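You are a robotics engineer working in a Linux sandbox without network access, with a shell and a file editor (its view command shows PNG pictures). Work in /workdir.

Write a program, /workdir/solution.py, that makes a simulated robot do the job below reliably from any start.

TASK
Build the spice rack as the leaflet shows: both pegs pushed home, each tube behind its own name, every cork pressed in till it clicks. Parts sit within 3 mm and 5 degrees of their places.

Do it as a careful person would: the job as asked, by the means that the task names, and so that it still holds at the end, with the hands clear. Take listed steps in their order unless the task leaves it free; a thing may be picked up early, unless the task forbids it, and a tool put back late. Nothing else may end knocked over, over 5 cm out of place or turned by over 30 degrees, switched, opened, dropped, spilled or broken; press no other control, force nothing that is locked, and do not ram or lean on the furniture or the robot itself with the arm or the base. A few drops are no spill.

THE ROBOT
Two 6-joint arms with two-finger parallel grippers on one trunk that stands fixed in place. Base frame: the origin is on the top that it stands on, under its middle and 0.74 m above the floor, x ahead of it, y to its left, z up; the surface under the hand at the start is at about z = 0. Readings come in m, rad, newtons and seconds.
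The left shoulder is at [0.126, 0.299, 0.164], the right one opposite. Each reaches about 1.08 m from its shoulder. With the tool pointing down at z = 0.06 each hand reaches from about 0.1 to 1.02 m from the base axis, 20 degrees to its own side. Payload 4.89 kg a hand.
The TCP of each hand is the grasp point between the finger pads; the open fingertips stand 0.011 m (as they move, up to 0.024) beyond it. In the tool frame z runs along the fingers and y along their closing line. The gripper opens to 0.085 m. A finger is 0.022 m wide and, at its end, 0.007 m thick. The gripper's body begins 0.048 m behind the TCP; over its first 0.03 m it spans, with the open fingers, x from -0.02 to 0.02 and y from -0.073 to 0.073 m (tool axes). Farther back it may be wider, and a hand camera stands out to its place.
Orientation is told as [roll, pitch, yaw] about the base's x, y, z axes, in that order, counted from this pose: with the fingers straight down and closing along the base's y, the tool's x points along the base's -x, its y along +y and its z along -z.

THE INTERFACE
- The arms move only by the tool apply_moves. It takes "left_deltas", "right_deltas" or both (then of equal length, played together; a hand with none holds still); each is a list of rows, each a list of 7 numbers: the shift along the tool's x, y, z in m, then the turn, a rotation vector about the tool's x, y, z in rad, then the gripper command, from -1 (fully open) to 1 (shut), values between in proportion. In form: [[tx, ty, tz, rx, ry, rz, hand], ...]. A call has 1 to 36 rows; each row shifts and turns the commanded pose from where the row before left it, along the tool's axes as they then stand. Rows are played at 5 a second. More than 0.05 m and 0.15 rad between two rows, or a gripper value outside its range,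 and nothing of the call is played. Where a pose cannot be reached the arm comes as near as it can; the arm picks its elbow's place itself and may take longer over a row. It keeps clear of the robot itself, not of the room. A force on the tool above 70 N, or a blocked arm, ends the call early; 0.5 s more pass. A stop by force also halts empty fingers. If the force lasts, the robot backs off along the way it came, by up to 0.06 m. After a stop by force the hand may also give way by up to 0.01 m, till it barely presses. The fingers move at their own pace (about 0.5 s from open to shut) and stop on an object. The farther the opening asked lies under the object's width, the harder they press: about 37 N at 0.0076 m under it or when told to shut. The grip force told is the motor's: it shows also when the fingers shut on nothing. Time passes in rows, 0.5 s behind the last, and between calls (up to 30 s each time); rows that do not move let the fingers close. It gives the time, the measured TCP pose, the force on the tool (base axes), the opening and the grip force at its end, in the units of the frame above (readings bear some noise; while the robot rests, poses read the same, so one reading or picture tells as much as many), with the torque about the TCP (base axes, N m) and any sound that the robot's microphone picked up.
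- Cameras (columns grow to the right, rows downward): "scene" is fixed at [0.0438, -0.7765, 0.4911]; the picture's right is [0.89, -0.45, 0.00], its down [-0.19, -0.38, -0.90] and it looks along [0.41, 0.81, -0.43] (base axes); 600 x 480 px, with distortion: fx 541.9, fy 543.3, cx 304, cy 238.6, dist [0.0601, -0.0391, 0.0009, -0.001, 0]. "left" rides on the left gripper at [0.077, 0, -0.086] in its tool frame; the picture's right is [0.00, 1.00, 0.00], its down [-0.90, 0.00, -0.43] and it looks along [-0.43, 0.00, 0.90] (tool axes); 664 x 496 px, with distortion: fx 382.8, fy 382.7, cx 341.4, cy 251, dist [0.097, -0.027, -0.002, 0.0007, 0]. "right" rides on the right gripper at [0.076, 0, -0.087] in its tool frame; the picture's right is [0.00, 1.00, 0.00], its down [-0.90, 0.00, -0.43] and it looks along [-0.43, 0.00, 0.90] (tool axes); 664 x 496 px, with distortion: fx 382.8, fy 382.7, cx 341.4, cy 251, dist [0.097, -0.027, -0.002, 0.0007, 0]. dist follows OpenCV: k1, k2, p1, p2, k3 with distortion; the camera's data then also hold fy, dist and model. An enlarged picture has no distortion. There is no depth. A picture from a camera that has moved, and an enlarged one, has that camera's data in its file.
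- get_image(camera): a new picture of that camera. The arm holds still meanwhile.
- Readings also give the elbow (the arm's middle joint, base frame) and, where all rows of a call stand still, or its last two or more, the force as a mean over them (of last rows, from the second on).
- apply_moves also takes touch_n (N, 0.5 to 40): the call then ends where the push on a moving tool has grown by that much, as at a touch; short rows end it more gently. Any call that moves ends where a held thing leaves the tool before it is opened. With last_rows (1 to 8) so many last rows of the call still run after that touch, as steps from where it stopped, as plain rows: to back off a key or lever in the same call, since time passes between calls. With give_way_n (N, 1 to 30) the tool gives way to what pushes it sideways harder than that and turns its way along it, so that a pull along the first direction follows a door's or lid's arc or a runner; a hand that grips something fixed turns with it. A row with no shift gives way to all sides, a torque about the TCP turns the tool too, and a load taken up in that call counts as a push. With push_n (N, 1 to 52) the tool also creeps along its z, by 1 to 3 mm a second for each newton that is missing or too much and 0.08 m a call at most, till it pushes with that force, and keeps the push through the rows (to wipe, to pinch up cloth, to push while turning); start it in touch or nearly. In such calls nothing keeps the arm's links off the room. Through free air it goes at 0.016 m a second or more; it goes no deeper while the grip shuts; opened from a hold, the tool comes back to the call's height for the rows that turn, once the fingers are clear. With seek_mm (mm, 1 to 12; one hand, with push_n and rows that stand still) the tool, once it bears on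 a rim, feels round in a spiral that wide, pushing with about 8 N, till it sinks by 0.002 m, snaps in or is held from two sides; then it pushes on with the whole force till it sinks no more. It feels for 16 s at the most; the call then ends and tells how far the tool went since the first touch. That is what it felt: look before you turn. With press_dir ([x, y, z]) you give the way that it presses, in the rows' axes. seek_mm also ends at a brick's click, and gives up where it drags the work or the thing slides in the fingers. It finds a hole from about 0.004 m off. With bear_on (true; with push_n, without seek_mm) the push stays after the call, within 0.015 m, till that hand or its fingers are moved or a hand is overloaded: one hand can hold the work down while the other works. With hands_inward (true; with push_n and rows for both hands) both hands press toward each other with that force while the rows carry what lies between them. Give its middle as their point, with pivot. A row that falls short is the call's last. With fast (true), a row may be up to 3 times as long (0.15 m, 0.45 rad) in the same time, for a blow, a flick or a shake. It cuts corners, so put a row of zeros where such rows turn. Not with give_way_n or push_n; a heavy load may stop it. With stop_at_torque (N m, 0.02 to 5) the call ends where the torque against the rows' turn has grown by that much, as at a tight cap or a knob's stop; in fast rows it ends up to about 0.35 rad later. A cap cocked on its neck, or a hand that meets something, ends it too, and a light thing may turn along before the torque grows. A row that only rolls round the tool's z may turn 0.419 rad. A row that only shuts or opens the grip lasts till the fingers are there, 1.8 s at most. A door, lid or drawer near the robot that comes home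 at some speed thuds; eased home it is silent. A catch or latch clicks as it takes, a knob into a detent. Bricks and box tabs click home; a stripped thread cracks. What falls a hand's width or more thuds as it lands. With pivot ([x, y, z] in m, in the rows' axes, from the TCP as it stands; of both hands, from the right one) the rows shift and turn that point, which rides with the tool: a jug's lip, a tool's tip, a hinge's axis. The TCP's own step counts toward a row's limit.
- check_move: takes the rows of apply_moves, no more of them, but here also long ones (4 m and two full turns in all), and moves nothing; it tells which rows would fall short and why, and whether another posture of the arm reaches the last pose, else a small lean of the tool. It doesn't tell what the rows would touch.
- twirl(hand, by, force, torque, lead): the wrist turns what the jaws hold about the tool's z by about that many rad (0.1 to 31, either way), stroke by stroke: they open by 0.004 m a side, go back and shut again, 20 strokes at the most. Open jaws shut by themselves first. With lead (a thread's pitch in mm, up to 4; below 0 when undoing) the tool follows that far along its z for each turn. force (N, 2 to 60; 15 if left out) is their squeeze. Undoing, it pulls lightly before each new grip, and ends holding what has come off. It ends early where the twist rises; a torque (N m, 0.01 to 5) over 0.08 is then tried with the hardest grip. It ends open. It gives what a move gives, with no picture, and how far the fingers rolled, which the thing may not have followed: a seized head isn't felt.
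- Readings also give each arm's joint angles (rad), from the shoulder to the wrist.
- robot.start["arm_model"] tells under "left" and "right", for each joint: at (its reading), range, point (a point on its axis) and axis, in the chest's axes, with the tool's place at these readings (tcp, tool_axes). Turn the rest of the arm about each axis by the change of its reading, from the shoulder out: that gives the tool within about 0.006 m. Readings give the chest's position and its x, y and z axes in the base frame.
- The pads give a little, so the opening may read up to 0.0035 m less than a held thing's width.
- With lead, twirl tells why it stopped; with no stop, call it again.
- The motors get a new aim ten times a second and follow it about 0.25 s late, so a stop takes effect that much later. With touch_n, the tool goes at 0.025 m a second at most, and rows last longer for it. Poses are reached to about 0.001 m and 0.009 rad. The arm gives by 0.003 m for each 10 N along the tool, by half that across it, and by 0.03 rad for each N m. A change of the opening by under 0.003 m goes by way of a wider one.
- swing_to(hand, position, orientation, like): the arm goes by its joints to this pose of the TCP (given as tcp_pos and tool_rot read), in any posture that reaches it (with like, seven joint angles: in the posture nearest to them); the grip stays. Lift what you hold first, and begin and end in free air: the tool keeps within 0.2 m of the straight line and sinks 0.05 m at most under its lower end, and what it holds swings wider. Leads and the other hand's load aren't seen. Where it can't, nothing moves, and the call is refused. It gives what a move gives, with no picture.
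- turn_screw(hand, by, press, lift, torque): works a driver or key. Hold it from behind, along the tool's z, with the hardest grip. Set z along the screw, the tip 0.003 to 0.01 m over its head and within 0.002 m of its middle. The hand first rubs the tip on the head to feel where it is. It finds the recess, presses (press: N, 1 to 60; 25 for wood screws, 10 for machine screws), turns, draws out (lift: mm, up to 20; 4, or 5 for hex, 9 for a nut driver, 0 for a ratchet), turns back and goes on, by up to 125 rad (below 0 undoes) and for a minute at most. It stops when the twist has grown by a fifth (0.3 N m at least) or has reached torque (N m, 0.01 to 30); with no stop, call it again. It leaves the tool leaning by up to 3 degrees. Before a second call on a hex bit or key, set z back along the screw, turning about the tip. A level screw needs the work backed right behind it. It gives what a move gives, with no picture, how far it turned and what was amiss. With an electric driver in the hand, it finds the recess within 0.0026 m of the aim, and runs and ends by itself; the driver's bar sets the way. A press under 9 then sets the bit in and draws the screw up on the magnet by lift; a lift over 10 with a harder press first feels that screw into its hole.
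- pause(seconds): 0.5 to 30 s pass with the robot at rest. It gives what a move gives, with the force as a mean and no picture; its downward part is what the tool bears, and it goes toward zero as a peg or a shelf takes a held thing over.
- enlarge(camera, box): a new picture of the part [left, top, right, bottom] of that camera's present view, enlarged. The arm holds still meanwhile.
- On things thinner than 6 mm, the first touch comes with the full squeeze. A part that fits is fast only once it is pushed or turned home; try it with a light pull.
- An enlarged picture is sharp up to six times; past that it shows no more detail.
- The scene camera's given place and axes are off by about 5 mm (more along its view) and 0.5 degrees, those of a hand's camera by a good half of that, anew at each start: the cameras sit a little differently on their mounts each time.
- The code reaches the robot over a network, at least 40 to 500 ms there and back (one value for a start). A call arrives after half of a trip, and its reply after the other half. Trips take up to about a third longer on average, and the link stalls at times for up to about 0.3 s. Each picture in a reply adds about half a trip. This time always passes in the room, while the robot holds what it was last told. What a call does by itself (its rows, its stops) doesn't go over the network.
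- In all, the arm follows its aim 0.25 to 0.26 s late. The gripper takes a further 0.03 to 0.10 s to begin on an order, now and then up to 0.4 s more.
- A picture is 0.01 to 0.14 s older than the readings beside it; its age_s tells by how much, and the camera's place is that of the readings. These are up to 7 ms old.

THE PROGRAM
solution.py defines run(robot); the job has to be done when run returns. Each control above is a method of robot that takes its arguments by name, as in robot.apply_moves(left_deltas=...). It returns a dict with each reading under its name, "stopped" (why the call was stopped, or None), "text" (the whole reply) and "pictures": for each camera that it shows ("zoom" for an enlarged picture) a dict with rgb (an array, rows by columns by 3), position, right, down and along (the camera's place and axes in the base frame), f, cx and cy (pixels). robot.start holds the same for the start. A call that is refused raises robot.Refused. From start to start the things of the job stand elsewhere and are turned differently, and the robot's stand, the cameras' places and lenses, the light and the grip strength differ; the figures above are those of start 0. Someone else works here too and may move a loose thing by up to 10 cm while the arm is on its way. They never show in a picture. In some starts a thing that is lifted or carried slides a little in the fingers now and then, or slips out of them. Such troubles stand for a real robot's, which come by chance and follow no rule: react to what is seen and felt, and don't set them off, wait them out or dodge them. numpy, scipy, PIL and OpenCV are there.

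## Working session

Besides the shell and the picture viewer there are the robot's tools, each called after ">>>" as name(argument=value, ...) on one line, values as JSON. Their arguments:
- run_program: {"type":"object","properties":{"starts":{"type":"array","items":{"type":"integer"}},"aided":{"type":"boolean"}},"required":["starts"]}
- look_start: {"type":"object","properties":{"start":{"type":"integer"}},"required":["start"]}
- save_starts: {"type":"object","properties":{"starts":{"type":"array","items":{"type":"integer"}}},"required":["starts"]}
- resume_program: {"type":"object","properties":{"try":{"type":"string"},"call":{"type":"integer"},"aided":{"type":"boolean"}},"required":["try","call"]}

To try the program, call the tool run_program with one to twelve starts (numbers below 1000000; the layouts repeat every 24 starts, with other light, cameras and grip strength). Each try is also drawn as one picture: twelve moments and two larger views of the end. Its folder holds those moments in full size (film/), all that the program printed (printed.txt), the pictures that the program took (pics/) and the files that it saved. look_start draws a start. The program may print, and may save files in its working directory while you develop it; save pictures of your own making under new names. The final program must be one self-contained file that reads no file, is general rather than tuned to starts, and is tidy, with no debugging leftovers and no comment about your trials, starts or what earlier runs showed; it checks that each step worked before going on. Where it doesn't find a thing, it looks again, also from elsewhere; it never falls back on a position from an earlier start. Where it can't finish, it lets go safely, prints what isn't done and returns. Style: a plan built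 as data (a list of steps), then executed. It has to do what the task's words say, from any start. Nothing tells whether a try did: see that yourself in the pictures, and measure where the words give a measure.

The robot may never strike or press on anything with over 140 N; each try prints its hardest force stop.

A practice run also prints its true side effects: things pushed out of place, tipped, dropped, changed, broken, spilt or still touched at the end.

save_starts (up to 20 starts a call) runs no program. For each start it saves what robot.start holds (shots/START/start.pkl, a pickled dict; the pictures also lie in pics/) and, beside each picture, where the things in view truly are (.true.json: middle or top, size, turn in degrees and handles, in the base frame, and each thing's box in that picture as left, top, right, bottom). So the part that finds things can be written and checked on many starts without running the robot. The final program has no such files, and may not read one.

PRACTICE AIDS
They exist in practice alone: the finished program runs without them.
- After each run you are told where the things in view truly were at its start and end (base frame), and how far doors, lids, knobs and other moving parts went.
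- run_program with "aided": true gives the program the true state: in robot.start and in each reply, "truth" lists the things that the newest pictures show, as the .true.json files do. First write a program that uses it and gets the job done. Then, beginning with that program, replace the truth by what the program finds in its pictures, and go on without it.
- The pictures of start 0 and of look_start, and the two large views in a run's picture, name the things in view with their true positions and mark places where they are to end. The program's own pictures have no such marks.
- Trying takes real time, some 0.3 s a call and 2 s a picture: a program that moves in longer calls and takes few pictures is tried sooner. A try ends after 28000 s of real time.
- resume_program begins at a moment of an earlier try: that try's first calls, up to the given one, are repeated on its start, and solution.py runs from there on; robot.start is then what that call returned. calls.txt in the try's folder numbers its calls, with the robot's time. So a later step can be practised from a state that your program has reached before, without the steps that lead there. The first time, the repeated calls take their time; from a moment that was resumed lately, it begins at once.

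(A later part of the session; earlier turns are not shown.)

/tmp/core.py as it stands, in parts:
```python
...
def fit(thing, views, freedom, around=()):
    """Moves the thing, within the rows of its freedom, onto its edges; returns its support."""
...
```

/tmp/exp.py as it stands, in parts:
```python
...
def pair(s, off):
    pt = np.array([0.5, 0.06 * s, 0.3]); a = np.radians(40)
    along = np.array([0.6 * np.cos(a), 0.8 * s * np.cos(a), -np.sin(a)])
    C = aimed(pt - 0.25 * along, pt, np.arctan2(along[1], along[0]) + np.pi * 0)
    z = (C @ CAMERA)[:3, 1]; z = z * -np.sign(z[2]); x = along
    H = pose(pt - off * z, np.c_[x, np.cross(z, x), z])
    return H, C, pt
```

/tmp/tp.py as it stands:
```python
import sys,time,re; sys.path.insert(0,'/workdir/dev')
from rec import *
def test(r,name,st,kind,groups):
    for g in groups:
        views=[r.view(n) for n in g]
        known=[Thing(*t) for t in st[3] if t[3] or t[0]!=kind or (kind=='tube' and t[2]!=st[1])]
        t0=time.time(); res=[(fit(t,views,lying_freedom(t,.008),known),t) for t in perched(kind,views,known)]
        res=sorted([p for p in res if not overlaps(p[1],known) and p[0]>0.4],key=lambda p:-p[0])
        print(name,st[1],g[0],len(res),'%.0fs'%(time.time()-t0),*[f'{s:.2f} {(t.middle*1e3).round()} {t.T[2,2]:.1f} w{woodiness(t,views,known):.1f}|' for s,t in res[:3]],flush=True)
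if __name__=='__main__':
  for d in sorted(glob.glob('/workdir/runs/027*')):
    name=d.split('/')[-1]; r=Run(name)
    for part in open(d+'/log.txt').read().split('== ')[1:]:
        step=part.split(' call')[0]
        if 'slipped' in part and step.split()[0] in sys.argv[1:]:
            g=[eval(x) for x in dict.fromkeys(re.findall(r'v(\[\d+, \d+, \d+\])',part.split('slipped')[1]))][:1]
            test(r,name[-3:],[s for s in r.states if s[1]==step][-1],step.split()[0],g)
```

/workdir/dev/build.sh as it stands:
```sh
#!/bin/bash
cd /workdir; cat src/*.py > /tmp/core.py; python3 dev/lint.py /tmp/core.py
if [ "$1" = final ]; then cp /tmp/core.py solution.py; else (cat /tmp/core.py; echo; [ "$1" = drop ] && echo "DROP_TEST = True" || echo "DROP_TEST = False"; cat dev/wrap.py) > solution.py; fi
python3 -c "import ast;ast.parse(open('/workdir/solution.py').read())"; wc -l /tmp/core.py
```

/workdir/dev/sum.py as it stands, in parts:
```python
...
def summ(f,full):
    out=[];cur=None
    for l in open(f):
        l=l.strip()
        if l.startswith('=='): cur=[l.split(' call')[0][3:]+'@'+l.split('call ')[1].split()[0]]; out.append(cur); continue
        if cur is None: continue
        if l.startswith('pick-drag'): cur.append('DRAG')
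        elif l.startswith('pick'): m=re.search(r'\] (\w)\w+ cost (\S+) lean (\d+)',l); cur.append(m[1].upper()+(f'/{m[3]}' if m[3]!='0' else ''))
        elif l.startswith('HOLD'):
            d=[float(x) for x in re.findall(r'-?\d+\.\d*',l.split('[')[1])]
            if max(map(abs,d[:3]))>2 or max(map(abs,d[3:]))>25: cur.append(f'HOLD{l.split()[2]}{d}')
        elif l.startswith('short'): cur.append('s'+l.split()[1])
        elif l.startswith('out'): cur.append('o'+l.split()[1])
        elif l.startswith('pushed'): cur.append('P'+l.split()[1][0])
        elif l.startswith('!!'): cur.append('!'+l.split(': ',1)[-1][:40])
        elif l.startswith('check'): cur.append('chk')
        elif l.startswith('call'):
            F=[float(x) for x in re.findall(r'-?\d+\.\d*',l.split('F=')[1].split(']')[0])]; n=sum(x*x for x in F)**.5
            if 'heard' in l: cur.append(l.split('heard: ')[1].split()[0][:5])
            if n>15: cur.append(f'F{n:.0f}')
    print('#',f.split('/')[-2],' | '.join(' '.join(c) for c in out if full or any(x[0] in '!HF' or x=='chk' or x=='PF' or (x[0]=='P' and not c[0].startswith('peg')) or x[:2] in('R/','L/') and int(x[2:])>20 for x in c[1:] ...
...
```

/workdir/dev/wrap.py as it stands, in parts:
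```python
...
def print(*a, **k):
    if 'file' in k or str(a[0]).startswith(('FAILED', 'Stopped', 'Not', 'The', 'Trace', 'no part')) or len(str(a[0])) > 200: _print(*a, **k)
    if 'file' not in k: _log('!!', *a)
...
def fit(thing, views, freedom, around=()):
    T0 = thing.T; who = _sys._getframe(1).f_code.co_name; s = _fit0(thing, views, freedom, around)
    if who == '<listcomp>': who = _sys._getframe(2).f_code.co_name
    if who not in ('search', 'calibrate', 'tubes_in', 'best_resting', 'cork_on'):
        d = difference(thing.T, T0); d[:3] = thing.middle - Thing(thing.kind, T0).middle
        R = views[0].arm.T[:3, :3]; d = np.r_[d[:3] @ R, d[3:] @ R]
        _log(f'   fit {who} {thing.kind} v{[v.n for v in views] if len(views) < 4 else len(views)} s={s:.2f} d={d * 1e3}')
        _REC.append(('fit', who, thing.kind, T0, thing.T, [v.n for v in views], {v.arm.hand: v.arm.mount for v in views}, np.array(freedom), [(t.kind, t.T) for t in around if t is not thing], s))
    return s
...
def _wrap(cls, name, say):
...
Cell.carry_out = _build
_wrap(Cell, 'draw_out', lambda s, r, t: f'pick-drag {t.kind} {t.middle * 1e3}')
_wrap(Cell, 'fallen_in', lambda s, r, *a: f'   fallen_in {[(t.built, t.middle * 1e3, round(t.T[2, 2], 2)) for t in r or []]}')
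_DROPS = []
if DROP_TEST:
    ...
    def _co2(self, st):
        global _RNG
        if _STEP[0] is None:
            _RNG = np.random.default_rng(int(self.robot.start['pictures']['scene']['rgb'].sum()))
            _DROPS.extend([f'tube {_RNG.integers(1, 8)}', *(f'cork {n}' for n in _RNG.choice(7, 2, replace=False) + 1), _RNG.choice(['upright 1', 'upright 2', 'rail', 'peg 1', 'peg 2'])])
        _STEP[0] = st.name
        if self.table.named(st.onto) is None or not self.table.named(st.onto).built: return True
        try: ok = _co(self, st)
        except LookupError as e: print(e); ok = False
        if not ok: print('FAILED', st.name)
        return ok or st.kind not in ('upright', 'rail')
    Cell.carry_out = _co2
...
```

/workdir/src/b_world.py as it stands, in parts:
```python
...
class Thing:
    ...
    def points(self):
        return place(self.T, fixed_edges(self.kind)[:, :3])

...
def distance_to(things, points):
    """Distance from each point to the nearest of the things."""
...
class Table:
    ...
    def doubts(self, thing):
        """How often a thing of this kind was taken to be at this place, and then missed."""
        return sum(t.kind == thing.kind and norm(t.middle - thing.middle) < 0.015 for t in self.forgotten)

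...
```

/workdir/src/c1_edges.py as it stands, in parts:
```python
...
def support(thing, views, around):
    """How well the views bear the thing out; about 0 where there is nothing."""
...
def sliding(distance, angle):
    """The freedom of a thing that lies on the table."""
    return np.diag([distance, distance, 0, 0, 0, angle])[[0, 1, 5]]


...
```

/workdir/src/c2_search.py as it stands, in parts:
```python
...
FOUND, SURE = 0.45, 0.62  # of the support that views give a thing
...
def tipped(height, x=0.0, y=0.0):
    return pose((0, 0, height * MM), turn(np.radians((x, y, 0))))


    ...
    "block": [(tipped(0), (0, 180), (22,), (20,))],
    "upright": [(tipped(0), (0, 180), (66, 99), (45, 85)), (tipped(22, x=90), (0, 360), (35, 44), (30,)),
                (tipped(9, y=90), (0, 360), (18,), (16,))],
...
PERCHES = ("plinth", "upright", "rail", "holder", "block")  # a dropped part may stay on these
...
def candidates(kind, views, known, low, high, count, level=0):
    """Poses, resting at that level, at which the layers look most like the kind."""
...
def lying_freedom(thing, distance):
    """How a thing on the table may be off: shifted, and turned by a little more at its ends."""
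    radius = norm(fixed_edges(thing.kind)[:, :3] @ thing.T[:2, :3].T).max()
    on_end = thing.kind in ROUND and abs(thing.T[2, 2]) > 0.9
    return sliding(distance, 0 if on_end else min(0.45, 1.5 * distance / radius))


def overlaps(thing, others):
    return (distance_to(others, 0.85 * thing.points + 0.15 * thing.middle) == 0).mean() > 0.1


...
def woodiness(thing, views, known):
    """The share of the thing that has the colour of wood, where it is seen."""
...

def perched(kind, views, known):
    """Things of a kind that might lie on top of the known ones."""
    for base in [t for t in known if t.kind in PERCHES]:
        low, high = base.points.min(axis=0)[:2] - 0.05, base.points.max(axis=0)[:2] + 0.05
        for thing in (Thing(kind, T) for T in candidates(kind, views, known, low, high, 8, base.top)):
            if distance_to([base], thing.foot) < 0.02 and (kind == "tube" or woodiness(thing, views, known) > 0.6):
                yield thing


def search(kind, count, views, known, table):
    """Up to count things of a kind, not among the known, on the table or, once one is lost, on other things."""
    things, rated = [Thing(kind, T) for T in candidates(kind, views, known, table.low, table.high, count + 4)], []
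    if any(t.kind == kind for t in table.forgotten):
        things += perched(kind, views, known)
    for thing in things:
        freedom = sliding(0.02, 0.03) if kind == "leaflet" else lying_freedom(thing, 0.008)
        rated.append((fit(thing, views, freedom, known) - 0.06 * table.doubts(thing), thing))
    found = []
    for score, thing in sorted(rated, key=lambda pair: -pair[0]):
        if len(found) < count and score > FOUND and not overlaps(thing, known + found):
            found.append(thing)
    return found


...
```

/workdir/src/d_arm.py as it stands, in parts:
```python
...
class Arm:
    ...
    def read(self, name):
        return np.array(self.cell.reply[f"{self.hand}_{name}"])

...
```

View /workdir/dev/a.png

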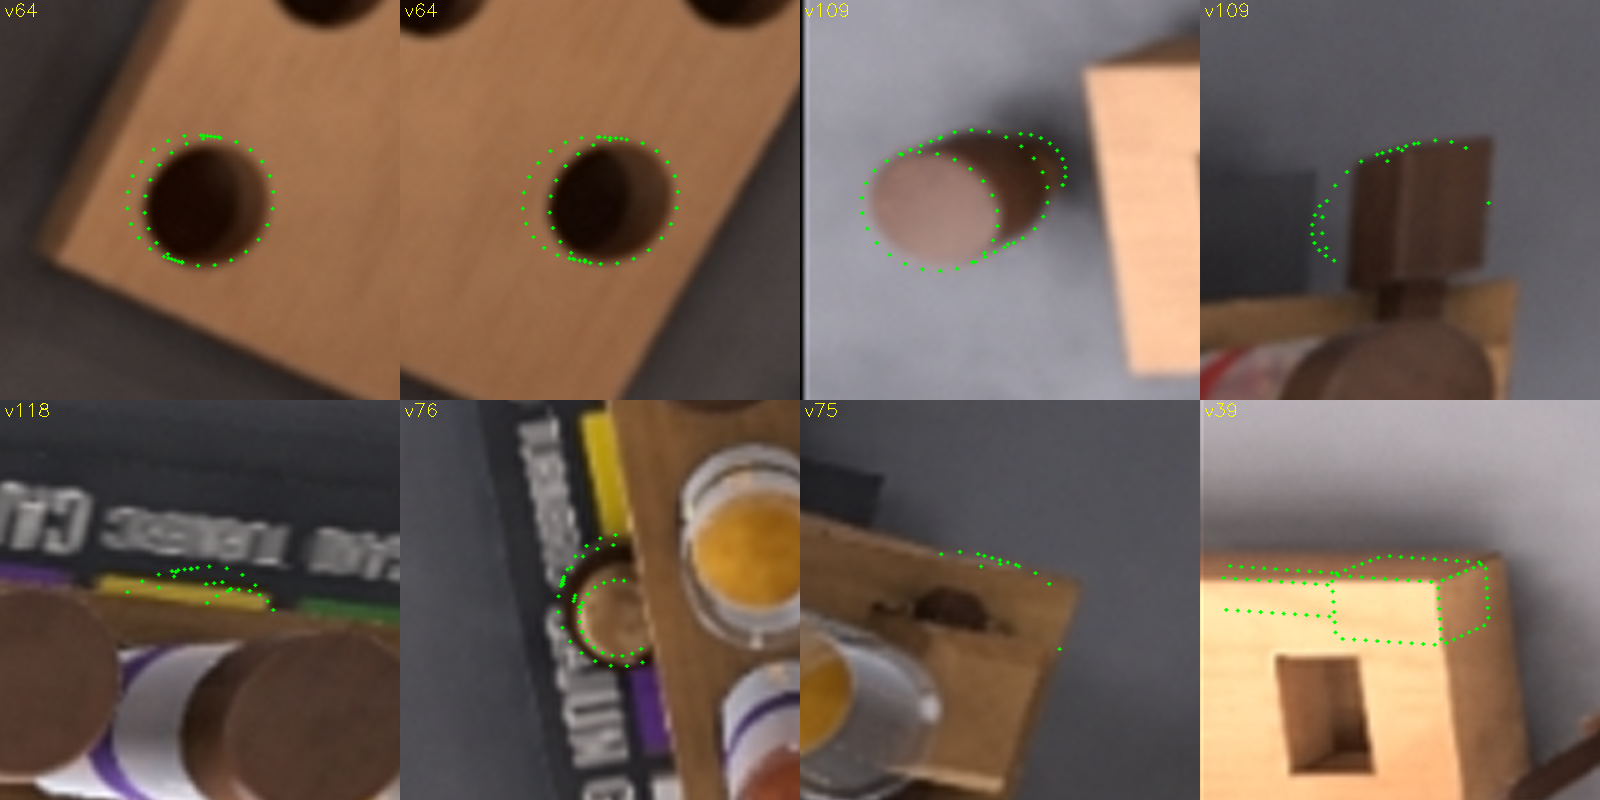

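```bash
cd /workdir; python3 - <<'E'
def sub(f,a,b):
    s=open(f).read(); assert s.count(a)==1,(f,a,s.count(a)); open(f,'w').write(s.replace(a,b))
f='src/c2_search.py'
sub(f,"(66, 99), (45, 85)), (tipped(22, x=90), (0, 360), (35, 44)","(66, 100), (45, 85)), (tipped(22, x=90), (0, 360), (35.5, 44)")
s=open(f).read()
a=s.index('def perched('); b=s.index('    found = []\n    for score, thing in sorted(rated')
s=s[:a]+'''def perched(kind, views, known):
    """Things of a kind, with their support, that two views or more show on top of the known ones."""
    for base in [t for t in known if t.kind in PERCHES]:
        low, high = base.points.min(axis=0)[:2] - 0.05, base.points.max(axis=0)[:2] + 0.05
        for thing in (Thing(kind, T) for T in candidates(kind, views, known, low, high, 8, base.top)):
            if distance_to([base], thing.foot) < 0.02 and (kind == "tube" or woodiness(thing, views, known) > 0.6):
                score = fit(thing, views, lying_freedom(thing, 0.008), known)
                if sum(support(thing, [view], known) > FOUND for view in views) > 1:
                    yield score, thing


def search(kind, count, views, known, table):
    """Up to count things of a kind, not among the known, on the table or, once one is lost, on other things."""
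    rated = list(perched(kind, views, known)) if any(t.kind == kind for t in table.forgotten) else []
    for T in candidates(kind, views, known, table.low, table.high, count + 4):
        thing = Thing(kind, T)
        freedom = sliding(0.02, 0.03) if kind == "leaflet" else lying_freedom(thing, 0.008)
        rated.append((fit(thing, views, freedom, known), thing))
'''+s[b:]
open(f,'w').write(s)
sub(f,'''    for score, thing in sorted(rated, key=lambda pair: -pair[0]):
        if len(found) < count and score > FOUND and not overlaps(thing, known + found):''','''    for score, thing in sorted(rated, key=lambda pair: 0.06 * table.doubts(pair[1]) - pair[0]):
        if len(found) < count and score > FOUND + 0.06 * table.doubts(thing) and not overlaps(thing, known + found):''')
E
sed -i 's/res=\[(fit(t,views,lying_freedom(t,.008),known),t) for t in perched(kind,views,known)\]/res=list(perched(kind,views,known))/' /tmp/tp.py
(python3 /tmp/tp.py cork > /tmp/o1 2>&1 & python3 /tmp/tp.py peg upright tube rail > /tmp/o2 2>&1; wait); cat /tmp/o1 /tmp/o2 | grep '|'
```

```text
146 cork 5 84 1 10s 0.45 [403. 195.  41.] 0.4 w1.0|
162 cork 3 74 1 7s 0.68 [201.  57.  37.] -1.0 w1.0|
162 cork 4 81 1 6s 0.51 [202.  57.  37.] -1.0 w1.0|
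146 tube 1 39 1 9s 0.70 [411. 253.  95.] 1.0 w0.9|
157 upright 1 17 2 8s 0.44 [392. 163.  23.] 0.0 w0.9| 0.42 [389. 128.  23.] 0.0 w0.8|
159 tube 3 76 1 9s 0.74 [391. 447.  95.] 1.0 w1.0|
161 peg 2 38 1 3s 0.55 [242. -67. 119.] 1.0 w1.0|
162 tube 6 57 1 10s 0.59 [332. 276.  95.] 1.0 w1.0|
164 tube 5 64 3 10s 0.79 [336. 355.  95.] 1.0 w0.6| 0.45 [223. 197. 103.] 0.0 w0.3| 0.45 [209. 171.  37.] 0.0 w0.4|
167 upright 2 20 2 8s 0.54 [287. 158.  46.] 0.0 w0.8| 0.53 [286. 175.  46.] 0.0 w0.7|
167 tube 4 87 1 7s 0.68 [423. 495.  95.] 1.0 w0.7|
```

```bash
cd /workdir; cat dev/t_survey.py | head -30; S=$(ls /tmp/found*.pkl | grep -o '[0-9]*' | sort -n); echo $S; A=$(echo $S | cut -d' ' -f1-12); B=$(echo $S | cut -d' ' -f13-); (timeout 570 python3 dev/t_plan.py $A > /tmp/o1 2>&1 & timeout 570 python3 dev/t_plan.py $B > /tmp/o2 2>&1; wait); cat /tmp/o1 /tmp/o2 | python3 -c "
import sys,re
for l in sys.stdin:
    w=l.split(); print(*w[:2],*[x for x in w[2:] if not re.match(r'^[urptc][LR][012]\.\d(/8)?n?$',x)])"
```

```text
exec(open('/workdir/dev/off.py').read())
for f in ('d_arm','e_plan','f_cell'): exec(compile(open(f'/workdir/src/{f}.py').read(),f,'exec'))
M=pickle.load(open('dev/mounts.pkl','rb'))
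NAME={'plinth':'plinth','rail':'rail','upright':'upright','peg':'peg','cork':'stopper','tube':'tube'}
N=['red pepper','oregano','turmeric','cajun','garlic','cayenne','curry']
class R: start={}
for s in ([int(a) for a in sys.argv[1:]] or SETS):
    arms,V=load(SETS[s]); t0=time.time(); c=Cell(R()); tb=c.table
    own={arms[h]:[v for v in V if v.arm is arms[h]] for h in HANDS}
    found=[(support(p,vs[:4],[]),p) for a,vs in own.items() for p in search('plinth',1,vs[:4],[],tb)]
    plinth=max(found,key=lambda p:p[0])[1]
    ok=[calibrate(a,plinth,[v for v in vs if well_seen(plinth,[v],[])]) for a,vs in own.items()]
    dm=max(np.abs((arms[h].mount-M[s][h])*[1,1,1,.3,.3,.3]).max() for h in HANDS)*1e3
    plinth.name,plinth.built='plinth',True
    tb.things=[plinth]+search('leaflet',1,V,[plinth],tb)
    tb.high=np.array([border(V,tb.things,0,.66,.9) or tb.high[0],border(V,tb.things,1,.52,.9) or tb.high[1]]); tb.low[1]=border(V,tb.things,1,-.44,-.8) or tb.low[1]
    c.colours=patch_colours(plinth,V,tb.things); c.take_stock(V); K=tb.things
    err={}
    for k,n in NAME.items():
        e=[min([norm((t.middle if k!='upright' else place(t.T,[0,0,.0505]))[:2]-u['centre'][:2] if k!='peg' else t.T[:2,3]-u['centre'][:2]) for t in K if t.kind==k]+[9]) for u in tr(s,n)]
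        err[k]=(sum(t.kind==k for t in K),round(max(e)*1e3,1))
    names=all(t.name=='tube %d'%(1+N.index(min(tr(s,'tube'),key=lambda u:norm(t.T[:2,3]-u['centre'][:2]))['name'][:-5])) for t in tb.all('tube'))
    marg=[]
    for t in tb.all('cork'):
        o=[x for x in K if x is not t]; alt=[]
        for rest,yaws in ((RESTS['cork'][0][0],[0]),(RESTS['cork'][1][0],[0])):
            T=rest.copy(); T[:2,3]=t.middle[:2]; x=Thing('cork',T); alt.append(fit(x,V,lying_freedom(x,.004),o))
        marg.append((round(t.T[2,2]),round(alt[0],2),round(alt[1],2)))
    print(s,'%.0fs'%(time.time()-t0),ok,'dm%.1f'%dm,'names',names,' '.join(f'{k}:{a}/{e}' for k,(a,e) in err.items()),[m[0] for m in marg],'min up %.2f min diff %.2f'%(min(m[1] for m in marg),min(m[1]-m[2] for m in marg)),flush=True)
    pickle.dump(dict(things=[(t.kind,t.T) for t in K],low=tb.low,high=tb.high),open(f'/tmp/found{s}.pkl','wb'))
0 1 3 4 5 6 7 8 9 12 13 14 15 16 17 18 19 20 21 22 26 34 35
0 12s
1 12s cL3.4/30
3 10s
4 11s
5 9s
6 11s cL2.1/8v
7 10s
8 9s
9 14s uL0.2v
12 10s cR1.7/15
13 13s uR1.6/15Pr15 tL0.7v tL1.4/15vPl8 cR1.5/8Pr8
14 9s
15 11s
16 10s uL1.5vv
17 11s uL1.0vv cR1.9/15
18 13s tR0.9v cL2.9/15
19 9s
20 14s tR0.9vv cR1.4/15 cR4.2/30
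21 12s (stage uR3.3/135 [ 0.24 -0.11 0.02]) uL4.6/45v cL1.9/15
22 9s
26 11s cL2.0/15
34 11s
35 10s cL1.5v
```

```bash
cd /workdir; (timeout 570 python3 dev/t_survey.py 0 5 13 17 21 > /tmp/o1 2>&1; timeout 300 python3 dev/t_drop.py upright 30 2 >> /tmp/o1 2>&1 ) & (timeout 570 python3 dev/t_drop.py cork 70 2 > /tmp/o2 2>&1 ); wait; cut -c1-200 /tmp/o1 /tmp/o2
```

```text
0 35s [True, True] dm0.0 names True plinth:1/0.5 rail:1/0.7 upright:2/0.9 peg:2/0.5 cork:7/1.1 tube:7/1.4 [1, 1, 1, 1, 1, 1, 1] min up 0.75 min diff 0.46
5 35s [True, True] dm0.0 names True plinth:1/0.9 rail:1/1.1 upright:2/1.5 peg:2/0.9 cork:7/0.5 tube:7/2.0 [1, 1, 1, 1, 1, 1, 1] min up 0.71 min diff 0.57
13 35s [True, True] dm0.1 names True plinth:1/1.3 rail:1/0.9 upright:2/1.2 peg:2/1.6 cork:7/1.2 tube:7/1.9 [1, 1, 1, 1, 1, 1, 1] min up 0.75 min diff 0.58
17 30s [True, True] dm0.0 names True plinth:1/1.6 rail:1/1.7 upright:2/0.6 peg:2/1.7 cork:7/1.2 tube:7/2.1 [1, 1, 1, 1, 1, 1, 1] min up 0.78 min diff 0.74
21 37s [True, True] dm0.0 names True plinth:1/0.9 rail:1/0.6 upright:2/0.6 peg:2/1.2 cork:7/0.8 tube:7/1.3 [1, 1, 1, 1, 1, 1, 1] min up 0.74 min diff 0.63
22 upright 2 1 [ 654. -204.] d87 2s  drag drag r3.4/135w18 loop
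7 upright 1 1 [ 265. -219.] d4 1s  drag l4.0/45w18 l0.1/0w18 drag
35 upright 2 2 [ 639. -323.] d128 1s  drag r5.2/45w44 r0.1/0w18 drag
22 upright 2 2 [ 362. -103.] d12 1s  drag r5.7/45w44 l0.1/0w18 drag
4 upright 1 1 [  91. -259.] d161 8s  drag l3.8/135w18 l3.5/45w18 loop
Counter({'ok': 25, 'drag': 3, 'loop': 2})
16 cork 1 3 [322. 128.] d17 3s  drag l1.5/15w26 drag
17 cork 2 3 [ 220. -113.] d7 3s  drag r1.4/15w26 drag
Counter({'ok': 68, 'drag': 2})
```

```bash
cd /workdir; python3 - <<'E'
def sub(f,a,b):
    s=open(f).read(); assert s.count(a)==1,(f,a,s.count(a)); open(f,'w').write(s.replace(a,b))
f='dev/wrap.py'
sub(f,"""[f'tube {_RNG.integers(1, 8)}', *(f'cork {n}' for n in _RNG.choice(7, 2, replace=False) + 1), _RNG.choice(['upright 1', 'upright 2', 'rail', 'peg 1', 'peg 2'])]""",
"""[f'upright {_RNG.integers(1, 3)}', f'peg {_RNG.integers(1, 3)}', *(f'cork {n}' for n in _RNG.choice(7, 2, replace=False) + 1)]""")
sub(f,"_wrap(Cell, 'draw_out'","_wrap(Arm, 'mean_force', lambda s, r: f'   rim F={r}')\n_wrap(Cell, 'draw_out'")
sub(f,"if who not in ('search',","if who not in ('perched', 'search',")
sub(f,"        if not ok: print('FAILED', st.name)\n","        if not ok: print('FAILED', st.name); _FAILED.append(st.name)\n")
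sub(f,"_DROPS = []","_DROPS = []; _FAILED = []")
sub(f,"    if 'file' in k or str(a[0])","    if 'file' not in k and _FAILED and str(a[0]).startswith('The rack'): return\n    if 'file' in k or str(a[0])")
sub('dev/sum.py',"        elif l.startswith('short')","        elif l.startswith('rim'): cur.append('rim')\n        elif l.startswith('short')")
E
dev/build.sh drop
```

```text
long lines []
1743 /tmp/core.py
```

>>> run_program(starts=[181,185,186,188,169,170,174,182,184,187])

```text
start 181: the program ran to its end; ended at 476 s after 223 calls; force stops 0; side effects: none; picture: runs/029_start181/film.png
truly, at the start (base frame, m): slate plinth middle [0.159, 0.132, 0.012], turned -176.0 degrees; oak upright middle [0.355, -0.179, 0.051], turned -97.0 degrees; walnut peg middle [0.473, -0.02, 0.008], turned -132.0 degrees; oak upright middle [0.218, -0.101, 0.051], turned 73.0 degrees; walnut peg middle [0.488, -0.141, 0.008], turned 87.0 degrees; oak rail middle [0.399, 0.05, 0.007], turned -90.0 degrees; red pepper tube middle [0.347, 0.373, 0.073], turned -111.0 degrees; oregano tube middle [0.411, 0.377, 0.073], turned -111.0 degrees; turmeric tube middle [0.366, 0.423, 0.073], turned -111.0 degrees; cajun tube middle [0.43, 0.428, 0.073], turned -111.0 degrees; garlic tube middle [0.385, 0.474, 0.073], turned -111.0 degrees; cayenne tube middle [0.328, 0.322, 0.073], turned -111.0 degrees; curry tube middle [0.392, 0.327, 0.073], turned -111.0 degrees; cork stopper middle [0.319, -0.031, 0.013], turned -120.0 degrees; cork stopper middle [0.279, -0.2, 0.013], turned -75.0 degrees; cork stopper middle [0.219, 0.025, 0.013], turned -62.0 degrees
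truly, at the end (base frame, m): slate plinth middle [0.159, 0.132, 0.012], turned -176.0 degrees; oak upright middle [0.317, 0.132, 0.061], turned -176.0 degrees; walnut peg middle [0.473, -0.02, 0.008], turned -132.0 degrees; oak upright middle [0.344, 0.038, 0.017], turned 180.0 degrees; walnut peg middle [0.488, -0.141, 0.008], turned 87.0 degrees; oak rail middle [0.399, 0.05, 0.007], turned -90.0 degrees; red pepper tube middle [0.347, 0.373, 0.073], turned -111.0 degrees; oregano tube middle [0.411, 0.377, 0.073], turned -111.0 degrees; turmeric tube middle [0.366, 0.423, 0.073], turned -111.0 degrees; cajun tube middle [0.43, 0.428, 0.073], turned -111.0 degrees; garlic tube middle [0.385, 0.474, 0.073], turned -111.0 degrees; cayenne tube middle [0.328, 0.322, 0.073], turned -111.0 degrees; curry tube middle [0.392, 0.327, 0.073], turned -111.0 degrees; cork stopper middle [0.319, -0.031, 0.013], turned -120.0 degrees; cork stopper middle [0.279, -0.2, 0.013], turned -75.0 degrees; cork stopper middle [0.219, 0.025, 0.013], turned -62.0 degrees
no part for upright 2 was found
FAILED upright 2
Not done: upright 2, rail, peg 1, peg 2, tube 1, tube 2, tube 3, tube 4, tube 5, tube 6, tube 7, cork 1, cork 2, cork 3, cork 4, cork 5, cork 6, cork 7
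real 837s cpu 184s calls 223 pics 59

start 185: the program ran to its end; ended at 1600 s after 809 calls; force stops 0; side effects: none; picture: runs/029_start185/film.png
truly, at the start (base frame, m): slate plinth middle [0.214, 0.086, 0.012], turned -86.0 degrees; oak upright middle [0.208, -0.357, 0.051], turned 122.0 degrees; walnut peg middle [0.463, 0.157, 0.008], turned 170.0 degrees; oak upright middle [0.422, -0.429, 0.051], turned -152.0 degrees; walnut peg middle [0.471, -0.12, 0.008], turned -157.0 degrees; oak rail middle [0.399, 0.009, 0.007], turned -86.0 degrees; red pepper tube middle [0.366, 0.305, 0.073], turned -68.0 degrees; oregano tube middle [0.409, 0.352, 0.073], turned -68.0 degrees; turmeric tube middle [0.345, 0.355, 0.073], turned -68.0 degrees; cajun tube middle [0.389, 0.402, 0.073], turned -68.0 degrees; garlic tube middle [0.325, 0.405, 0.073], turned -68.0 degrees; cayenne tube middle [0.387, 0.255, 0.073], turned -68.0 degrees; curry tube middle [0.43, 0.303, 0.073], turned -68.0 degrees; cork stopper middle [0.275, -0.14, 0.013], turned 137.0 degrees; cork stopper middle [0.196, -0.216, 0.013], turned -51.0 degrees; cork stopper middle [0.317, -0.088, 0.013], turned -103.0 degrees
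truly, at the end (base frame, m): slate plinth middle [0.214, 0.086, 0.012], turned -86.0 degrees; oak upright middle [0.236, -0.07, 0.061], turned 94.0 degrees; walnut peg middle [0.2, 0.244, 0.094], turned -86.0 degrees; oak upright middle [0.213, 0.245, 0.061], turned -86.0 degrees; walnut peg middle [0.221, -0.071, 0.094], turned 93.0 degrees; oak rail middle [0.225, 0.088, 0.083], turned -86.0 degrees; red pepper tube middle [0.216, 0.206, 0.079], turned -79.0 degrees; oregano tube middle [0.22, 0.167, 0.079], turned -80.0 degrees; turmeric tube middle [0.223, 0.127, 0.079], turned -85.0 degrees; cajun tube middle [0.225, 0.088, 0.079], turned -86.0 degrees; garlic tube middle [0.227, 0.047, 0.079], turned -88.0 degrees; cayenne tube middle [0.231, 0.007, 0.079], turned -91.0 degrees; curry tube middle [0.233, -0.033, 0.079], turned -85.0 degrees; cork stopper middle [0.223, 0.127, 0.145], turned 157.0 degrees; cork stopper middle [0.22, 0.167, 0.145], turned -12.0 degrees; cork stopper middle [0.225, 0.088, 0.145], turned -174.0 degrees
no part for cork 7 was found
FAILED cork 7
real 2568s cpu 257s calls 809 pics 145

start 186: the program ran to its end; ended at 2144 s after 1233 calls; force stops 0; side effects: none; picture: runs/029_start186/film.png
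truly, at the start (base frame, m): slate plinth middle [0.187, 0.078, 0.012], turned 79.0 degrees; oak upright middle [0.41, -0.201, 0.051], turned 63.0 degrees; walnut peg middle [0.413, 0.054, 0.008], turned -75.0 degrees; oak upright middle [0.286, -0.283, 0.051], turned 126.0 degrees; walnut peg middle [0.446, -0.022, 0.008], turned -63.0 degrees; oak rail middle [0.331, -0.027, 0.007], turned 90.0 degrees; red pepper tube middle [0.331, 0.33, 0.073], turned -89.0 degrees; oregano tube middle [0.389, 0.358, 0.073], turned -89.0 degrees; turmeric tube middle [0.33, 0.384, 0.073], turned -89.0 degrees; cajun tube middle [0.388, 0.412, 0.073], turned -89.0 degrees; garlic tube middle [0.329, 0.438, 0.073], turned -89.0 degrees; cayenne tube middle [0.332, 0.276, 0.073], turned -89.0 degrees; curry tube middle [0.389, 0.304, 0.073], turned -89.0 degrees; cork stopper middle [0.435, -0.075, 0.013], turned 93.0 degrees; cork stopper middle [0.15, -0.269, 0.013], turned -89.0 degrees; cork stopper middle [0.269, -0.42, 0.013], turned -178.0 degrees
truly, at the end (base frame, m): slate plinth middle [0.187, 0.078, 0.012], turned 79.0 degrees; oak upright middle [0.147, -0.075, 0.061], turned 79.0 degrees; walnut peg middle [0.161, -0.078, 0.094], turned 80.0 degrees; oak upright middle [0.205, 0.236, 0.061], turned -101.0 degrees; walnut peg middle [0.201, -0.091, 0.028], turned 91.0 degrees; oak rail middle [0.177, 0.08, 0.083], turned 79.0 degrees; red pepper tube middle [0.154, -0.038, 0.079], turned 79.0 degrees; oregano tube middle [0.162, 0.001, 0.079], turned 79.0 degrees; turmeric tube middle [0.168, 0.04, 0.079], turned 78.0 degrees; cajun tube middle [0.177, 0.08, 0.079], turned 79.0 degrees; garlic tube middle [0.184, 0.12, 0.079], turned 80.0 degrees; cayenne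 tube middle [0.192, 0.16, 0.079], turned 79.0 degrees; curry tube middle [0.199, 0.197, 0.079], turned 79.0 degrees; cork stopper middle [0.154, -0.038, 0.145], turned 128.0 degrees; cork stopper middle [0.177, 0.08, 0.145], turned -70.0 degrees; cork stopper middle [0.192, 0.16, 0.145], turned -159.0 degrees
no part for peg 1 was found
FAILED peg 1
no part for peg 2 was found
FAILED peg 2
real 3538s cpu 315s calls 1233 pics 237

start 188: the program ran to its end; ended at 515 s after 211 calls; force stops 0; side effects: none; picture: runs/029_start188/film.png
truly, at the start (base frame, m): slate plinth middle [0.191, 0.095, 0.012], turned 87.0 degrees; oak upright middle [0.208, -0.275, 0.051], turned -20.0 degrees; walnut peg middle [0.453, 0.098, 0.008], turned 21.0 degrees; oak upright middle [0.617, -0.26, 0.051], turned 158.0 degrees; walnut peg middle [0.477, -0.064, 0.008], turned 34.0 degrees; oak rail middle [0.362, -0.017, 0.007], turned -97.0 degrees; red pepper tube middle [0.361, 0.296, 0.073], turned -80.0 degrees; oregano tube middle [0.413, 0.332, 0.073], turned -80.0 degrees; turmeric tube middle [0.352, 0.349, 0.073], turned -80.0 degrees; cajun tube middle [0.404, 0.385, 0.073], turned -80.0 degrees; garlic tube middle [0.342, 0.402, 0.073], turned -80.0 degrees; cayenne tube middle [0.37, 0.242, 0.073], turned -80.0 degrees; curry tube middle [0.422, 0.279, 0.073], turned -80.0 degrees; cork stopper middle [0.365, -0.341, 0.013], turned 1.0 degrees; cork stopper middle [0.402, -0.448, 0.013], turned 87.0 degrees; cork stopper middle [0.222, -0.127, 0.013], turned -156.0 degrees
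truly, at the end (base frame, m): slate plinth middle [0.191, 0.095, 0.012], turned 87.0 degrees; oak upright middle [0.173, -0.063, 0.061], turned 88.0 degrees; walnut peg middle [0.453, 0.098, 0.008], turned 21.0 degrees; oak upright middle [0.448, 0.189, 0.009], turned -156.0 degrees; walnut peg middle [0.477, -0.064, 0.008], turned 34.0 degrees; oak rail middle [0.362, -0.017, 0.007], turned -97.0 degrees; red pepper tube middle [0.36, 0.297, 0.073], turned -80.0 degrees; oregano tube middle [0.413, 0.334, 0.073], turned -80.0 degrees; turmeric tube middle [0.351, 0.35, 0.073], turned -80.0 degrees; cajun tube middle [0.403, 0.387, 0.073], turned -80.0 degrees; garlic tube middle [0.342, 0.403, 0.073], turned -80.0 degrees; cayenne tube middle [0.37, 0.244, 0.073], turned -80.0 degrees; curry tube middle [0.422, 0.28, 0.073], turned -80.0 degrees; cork stopper middle [0.365, -0.341, 0.013], turned 1.0 degrees; cork stopper middle [0.402, -0.448, 0.013], turned 87.0 degrees; cork stopper middle [0.222, -0.127, 0.013], turned -156.0 degrees
FAILED upright 2
Not done: upright 2, rail, peg 1, peg 2, tube 1, tube 2, tube 3, tube 4, tube 5, tube 6, tube 7, cork 1, cork 2, cork 3, cork 4, cork 5, cork 6, cork 7
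real 818s cpu 175s calls 211 pics 52

start 169: the program ran to its end; ended at 1208 s after 715 calls; force stops 0; side effects: none; picture: runs/029_start169/film.png
truly, at the start (base frame, m): slate plinth middle [0.235, 0.108, 0.012], turned -94.0 degrees; oak upright middle [0.452, -0.376, 0.051], turned -153.0 degrees; walnut peg middle [0.444, 0.216, 0.008], turned -164.0 degrees; oak upright middle [0.267, -0.299, 0.051], turned -23.0 degrees; walnut peg middle [0.446, 0.028, 0.008], turned -100.0 degrees; oak rail middle [0.361, 0.111, 0.007], turned -87.0 degrees; red pepper tube middle [0.408, 0.388, 0.073], turned -55.0 degrees; oregano tube middle [0.44, 0.443, 0.073], turned -55.0 degrees; turmeric tube middle [0.377, 0.433, 0.073], turned -55.0 degrees; cajun tube middle [0.41, 0.488, 0.073], turned -55.0 degrees; garlic tube middle [0.347, 0.477, 0.073], turned -55.0 degrees; cayenne tube middle [0.439, 0.344, 0.073], turned -55.0 degrees; curry tube middle [0.471, 0.399, 0.073], turned -55.0 degrees; cork stopper middle [0.099, -0.245, 0.013], turned 154.0 degrees; cork stopper middle [0.539, -0.18, 0.013], turned -65.0 degrees; cork stopper middle [0.188, -0.219, 0.013], turned -59.0 degrees
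truly, at the end (base frame, m): slate plinth middle [0.235, 0.108, 0.012], turned -94.0 degrees; oak upright middle [0.234, -0.05, 0.061], turned -94.0 degrees; walnut peg middle [0.243, 0.266, 0.094], turned -94.0 degrees; oak upright middle [0.257, 0.265, 0.061], turned 85.0 degrees; walnut peg middle [0.219, -0.049, 0.094], turned -94.0 degrees; oak rail middle [0.246, 0.108, 0.083], turned -94.0 degrees; red pepper tube middle [0.253, 0.227, 0.079], turned -94.0 degrees; oregano tube middle [0.253, 0.187, 0.079], turned -94.0 degrees; turmeric tube middle [0.249, 0.147, 0.079], turned -96.0 degrees; cajun tube middle [0.247, 0.108, 0.079], turned -96.0 degrees; garlic tube middle [0.243, 0.068, 0.079], turned -96.0 degrees; cayenne tube middle [0.239, 0.028, 0.079], turned -94.0 degrees; curry tube middle [0.236, -0.012, 0.079], turned -94.0 degrees; cork stopper middle [0.243, 0.068, 0.145], turned 179.0 degrees; cork stopper middle [0.253, 0.227, 0.145], turned -40.0 degrees; cork stopper middle [0.247, 0.108, 0.145], turned -37.0 degrees
FAILED cork 6
FAILED cork 7
real 2034s cpu 243s calls 715 pics 99

start 170: the program ran to its end; ended at 1355 s after 684 calls; force stops 0; side effects: none; picture: runs/029_start170/film.png
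truly, at the start (base frame, m): slate plinth middle [0.288, 0.014, 0.012], turned -87.0 degrees; oak upright middle [0.198, -0.05, 0.051], turned 119.0 degrees; walnut peg middle [0.487, 0.058, 0.008], turned -79.0 degrees; oak upright middle [0.121, -0.072, 0.051], turned 51.0 degrees; walnut peg middle [0.468, -0.133, 0.008], turned -90.0 degrees; oak rail middle [0.385, -0.031, 0.007], turned 93.0 degrees; red pepper tube middle [0.409, 0.254, 0.073], turned -94.0 degrees; oregano tube middle [0.469, 0.278, 0.073], turned -94.0 degrees; turmeric tube middle [0.413, 0.308, 0.073], turned -94.0 degrees; cajun tube middle [0.472, 0.331, 0.073], turned -94.0 degrees; garlic tube middle [0.416, 0.362, 0.073], turned -94.0 degrees; cayenne tube middle [0.406, 0.2, 0.073], turned -94.0 degrees; curry tube middle [0.466, 0.224, 0.073], turned -94.0 degrees; cork stopper middle [0.193, 0.006, 0.013], turned 65.0 degrees; cork stopper middle [0.321, -0.521, 0.013], turned 59.0 degrees; cork stopper middle [0.51, -0.396, 0.013], turned 78.0 degrees
truly, at the end (base frame, m): slate plinth middle [0.288, 0.014, 0.012], turned -87.0 degrees; oak upright middle [0.291, 0.172, 0.061], turned 93.0 degrees; walnut peg middle [0.277, 0.171, 0.094], turned -86.0 degrees; oak upright middle [0.306, -0.144, 0.061], turned 93.0 degrees; walnut peg middle [0.291, -0.145, 0.094], turned 93.0 degrees; oak rail middle [0.298, 0.014, 0.083], turned 93.0 degrees; red pepper tube middle [0.292, 0.134, 0.079], turned -87.0 degrees; oregano tube middle [0.294, 0.094, 0.079], turned -88.0 degrees; turmeric tube middle [0.296, 0.055, 0.079], turned -87.0 degrees; cajun tube middle [0.298, 0.014, 0.079], turned -89.0 degrees; garlic tube middle [0.299, -0.026, 0.079], turned -87.0 degrees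; cayenne tube middle [0.302, -0.066, 0.079], turned -87.0 degrees; curry tube middle [0.303, -0.106, 0.079], turned -88.0 degrees; cork stopper middle [0.294, 0.094, 0.145], turned 67.0 degrees; cork stopper middle [0.299, -0.026, 0.145], turned 152.0 degrees; cork stopper middle [0.303, -0.106, 0.145], turned -47.0 degrees
The rack is built.
real 2043s cpu 232s calls 684 pics 124

start 174: the program ran to its end; ended at 733 s after 331 calls; force stops 0; side effects: none; picture: runs/029_start174/film.png
truly, at the start (base frame, m): walnut peg middle [0.473, 0.175, 0.008], turned -6.0 degrees; oak upright middle [0.325, -0.377, 0.051], turned 2.0 degrees; walnut peg middle [0.485, -0.066, 0.008], turned -88.0 degrees; oak rail middle [0.408, 0.007, 0.007], turned -88.0 degrees; red pepper tube middle [0.357, 0.322, 0.073], turned -75.0 degrees; oregano tube middle [0.405, 0.364, 0.073], turned -75.0 degrees; turmeric tube middle [0.342, 0.374, 0.073], turned -75.0 degrees; cajun tube middle [0.391, 0.416, 0.073], turned -75.0 degrees; garlic tube middle [0.328, 0.426, 0.073], turned -75.0 degrees; cayenne tube middle [0.371, 0.27, 0.073], turned -75.0 degrees; curry tube middle [0.42, 0.312, 0.073], turned -75.0 degrees; cork stopper middle [0.327, -0.213, 0.013], turned -85.0 degrees; cork stopper middle [0.471, -0.181, 0.013], turned -106.0 degrees; cork stopper middle [0.533, -0.435, 0.013], turned -158.0 degrees; cork stopper middle [0.28, -0.306, 0.013], turned 81.0 degrees; cork stopper middle [0.518, -0.28, 0.013], turned 56.0 degrees
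truly, at the end (base frame, m): slate plinth middle [0.307, 0.001, 0.012], turned -93.0 degrees; oak upright middle [0.326, 0.219, 0.022], turned -93.0 degrees; walnut peg middle [0.473, 0.175, 0.008], turned -6.0 degrees; oak upright middle [0.327, 0.158, 0.061], turned 86.0 degrees; walnut peg middle [0.485, -0.066, 0.008], turned -88.0 degrees; oak rail middle [0.408, 0.007, 0.007], turned -88.0 degrees; red pepper tube middle [0.357, 0.322, 0.073], turned -75.0 degrees; oregano tube middle [0.405, 0.364, 0.073], turned -75.0 degrees; turmeric tube middle [0.342, 0.374, 0.073], turned -75.0 degrees; cajun tube middle [0.391, 0.416, 0.073], turned -75.0 degrees; garlic tube middle [0.328, 0.426, 0.073], turned -75.0 degrees; cayenne tube middle [0.371, 0.27, 0.073], turned -75.0 degrees; curry tube middle [0.42, 0.312, 0.073], turned -75.0 degrees; cork stopper middle [0.094, -0.29, 0.013], turned -69.0 degrees; cork stopper middle [0.327, -0.213, 0.013], turned -85.0 degrees; cork stopper middle [0.471, -0.181, 0.013], turned -106.0 degrees
no part for upright 2 was found
FAILED upright 2
Not done: upright 2, rail, peg 1, peg 2, tube 1, tube 2, tube 3, tube 4, tube 5, tube 6, tube 7, cork 1, cork 2, cork 3, cork 4, cork 5, cork 6, cork 7
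real 1238s cpu 272s calls 331 pics 78

start 182: the program ran to its end; ended at 1429 s after 667 calls; force stops 0; side effects: none; picture: runs/029_start182/film.png
truly, at the start (base frame, m): slate plinth middle [0.298, 0.119, 0.012], turned -88.0 degrees; oak upright middle [0.22, -0.125, 0.051], turned -18.0 degrees; walnut peg middle [0.468, 0.231, 0.008], turned 6.0 degrees; oak upright middle [0.472, -0.026, 0.051], turned -129.0 degrees; walnut peg middle [0.478, 0.066, 0.008], turned -118.0 degrees; oak rail middle [0.395, 0.099, 0.007], turned -87.0 degrees; red pepper tube middle [0.303, 0.432, 0.073], turned -75.0 degrees; oregano tube middle [0.352, 0.472, 0.073], turned -75.0 degrees; turmeric tube middle [0.289, 0.484, 0.073], turned -75.0 degrees; cajun tube middle [0.339, 0.525, 0.073], turned -75.0 degrees; garlic tube middle [0.276, 0.536, 0.073], turned -75.0 degrees; cayenne tube middle [0.317, 0.379, 0.073], turned -75.0 degrees; curry tube middle [0.366, 0.42, 0.073], turned -75.0 degrees; cork stopper middle [0.497, -0.159, 0.013], turned -102.0 degrees; cork stopper middle [0.167, 0.037, 0.013], turned 33.0 degrees; cork stopper middle [0.51, -0.088, 0.013], turned -11.0 degrees
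truly, at the end (base frame, m): slate plinth middle [0.298, 0.119, 0.012], turned -88.0 degrees; oak upright middle [0.305, 0.277, 0.061], turned 92.0 degrees; walnut peg middle [0.29, 0.276, 0.094], turned -88.0 degrees; oak upright middle [0.314, -0.039, 0.061], turned -88.0 degrees; walnut peg middle [0.299, -0.04, 0.094], turned -88.0 degrees; oak rail middle [0.309, 0.118, 0.083], turned -88.0 degrees; red pepper tube middle [0.306, 0.239, 0.079], turned -86.0 degrees; oregano tube middle [0.307, 0.199, 0.079], turned -88.0 degrees; turmeric tube middle [0.308, 0.158, 0.079], turned -89.0 degrees; cajun tube middle [0.308, 0.119, 0.079], turned -90.0 degrees; garlic tube middle [0.309, 0.079, 0.079], turned -88.0 degrees; cayenne tube middle [0.311, 0.038, 0.079], turned -88.0 degrees; curry tube middle [0.312, -0.002, 0.079], turned -89.0 degrees; cork stopper middle [0.308, 0.119, 0.145], turned -56.0 degrees; cork stopper middle [0.309, 0.079, 0.145], turned 34.0 degrees; cork stopper middle [0.312, -0.002, 0.145], turned -116.0 degrees
The rack is built.
real 2061s cpu 149s calls 667 pics 105

start 184: the program ran to its end; ended at 1444 s after 662 calls; force stops 0; side effects: none; picture: runs/029_start184/film.png
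truly, at the start (base frame, m): slate plinth middle [0.249, 0.11, 0.012], turned -91.0 degrees; oak upright middle [0.123, -0.291, 0.051], turned 9.0 degrees; walnut peg middle [0.49, 0.245, 0.008], turned 164.0 degrees; oak upright middle [0.537, -0.26, 0.051], turned -104.0 degrees; walnut peg middle [0.484, 0.036, 0.008], turned -97.0 degrees; oak rail middle [0.384, 0.119, 0.007], turned 99.0 degrees; red pepper tube middle [0.381, 0.408, 0.073], turned -98.0 degrees; oregano tube middle [0.442, 0.427, 0.073], turned -98.0 degrees; turmeric tube middle [0.388, 0.462, 0.073], turned -98.0 degrees; cajun tube middle [0.449, 0.481, 0.073], turned -98.0 degrees; garlic tube middle [0.396, 0.515, 0.073], turned -98.0 degrees; cayenne tube middle [0.373, 0.355, 0.073], turned -98.0 degrees; curry tube middle [0.435, 0.374, 0.073], turned -98.0 degrees; cork stopper middle [0.178, -0.152, 0.013], turned 159.0 degrees; cork stopper middle [0.49, -0.035, 0.013], turned 65.0 degrees; cork stopper middle [0.195, -0.259, 0.013], turned -136.0 degrees
truly, at the end (base frame, m): slate plinth middle [0.249, 0.11, 0.012], turned -91.0 degrees; oak upright middle [0.255, -0.048, 0.061], turned 89.0 degrees; walnut peg middle [0.242, -0.048, 0.094], turned -1.0 degrees; oak upright middle [0.263, 0.268, 0.061], turned -91.0 degrees; walnut peg middle [0.248, 0.268, 0.094], turned -91.0 degrees; oak rail middle [0.259, 0.11, 0.083], turned 89.0 degrees; red pepper tube middle [0.262, 0.23, 0.079], turned -91.0 degrees; oregano tube middle [0.261, 0.19, 0.079], turned -91.0 degrees; turmeric tube middle [0.259, 0.15, 0.079], turned -91.0 degrees; cajun tube middle [0.259, 0.109, 0.079], turned -92.0 degrees; garlic tube middle [0.257, 0.07, 0.079], turned -91.0 degrees; cayenne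 tube middle [0.258, 0.03, 0.079], turned -91.0 degrees; curry tube middle [0.256, -0.01, 0.079], turned -91.0 degrees; cork stopper middle [0.258, 0.03, 0.145], turned -137.0 degrees; cork stopper middle [0.262, 0.23, 0.145], turned 63.0 degrees; cork stopper middle [0.256, -0.01, 0.145], turned -70.0 degrees
The rack is built.
real 2195s cpu 136s calls 662 pics 104

start 187: the program ran to its end; ended at 1504 s after 686 calls; force stops 0; side effects: none; picture: runs/029_start187/film.png
truly, at the start (base frame, m): slate plinth middle [0.305, 0.053, 0.012], turned -91.0 degrees; oak upright middle [0.209, 0.048, 0.051], turned 79.0 degrees; walnut peg middle [0.486, 0.076, 0.008], turned -118.0 degrees; oak upright middle [0.241, -0.19, 0.051], turned -122.0 degrees; walnut peg middle [0.466, -0.028, 0.008], turned -44.0 degrees; oak rail middle [0.398, 0.071, 0.007], turned -90.0 degrees; red pepper tube middle [0.343, 0.365, 0.073], turned -85.0 degrees; oregano tube middle [0.399, 0.397, 0.073], turned -85.0 degrees; turmeric tube middle [0.339, 0.419, 0.073], turned -85.0 degrees; cajun tube middle [0.394, 0.451, 0.073], turned -85.0 degrees; garlic tube middle [0.334, 0.472, 0.073], turned -85.0 degrees; cayenne tube middle [0.348, 0.311, 0.073], turned -85.0 degrees; curry tube middle [0.404, 0.343, 0.073], turned -85.0 degrees; cork stopper middle [0.121, -0.08, 0.013], turned -147.0 degrees; cork stopper middle [0.137, -0.252, 0.013], turned 22.0 degrees; cork stopper middle [0.191, -0.071, 0.013], turned -74.0 degrees
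truly, at the end (base frame, m): slate plinth middle [0.305, 0.053, 0.012], turned -91.0 degrees; oak upright middle [0.312, -0.105, 0.061], turned 89.0 degrees; walnut peg middle [0.297, -0.105, 0.094], turned 88.0 degrees; oak upright middle [0.319, 0.21, 0.061], turned -91.0 degrees; walnut peg middle [0.305, 0.211, 0.094], turned -91.0 degrees; oak rail middle [0.316, 0.053, 0.083], turned -91.0 degrees; red pepper tube middle [0.319, 0.173, 0.079], turned -91.0 degrees; oregano tube middle [0.318, 0.133, 0.079], turned -88.0 degrees; turmeric tube middle [0.317, 0.093, 0.079], turned -91.0 degrees; cajun tube middle [0.316, 0.052, 0.079], turned -93.0 degrees; garlic tube middle [0.315, 0.013, 0.079], turned -95.0 degrees; cayenne tube middle [0.313, -0.028, 0.079], turned -92.0 degrees; curry tube middle [0.313, -0.068, 0.079], turned -91.0 degrees; cork stopper middle [0.315, 0.013, 0.145], turned -139.0 degrees; cork stopper middle [0.317, 0.093, 0.145], turned 51.0 degrees; cork stopper middle [0.318, 0.133, 0.145], turned -72.0 degrees
The rack is built.
real 2252s cpu 142s calls 686 pics 112
```

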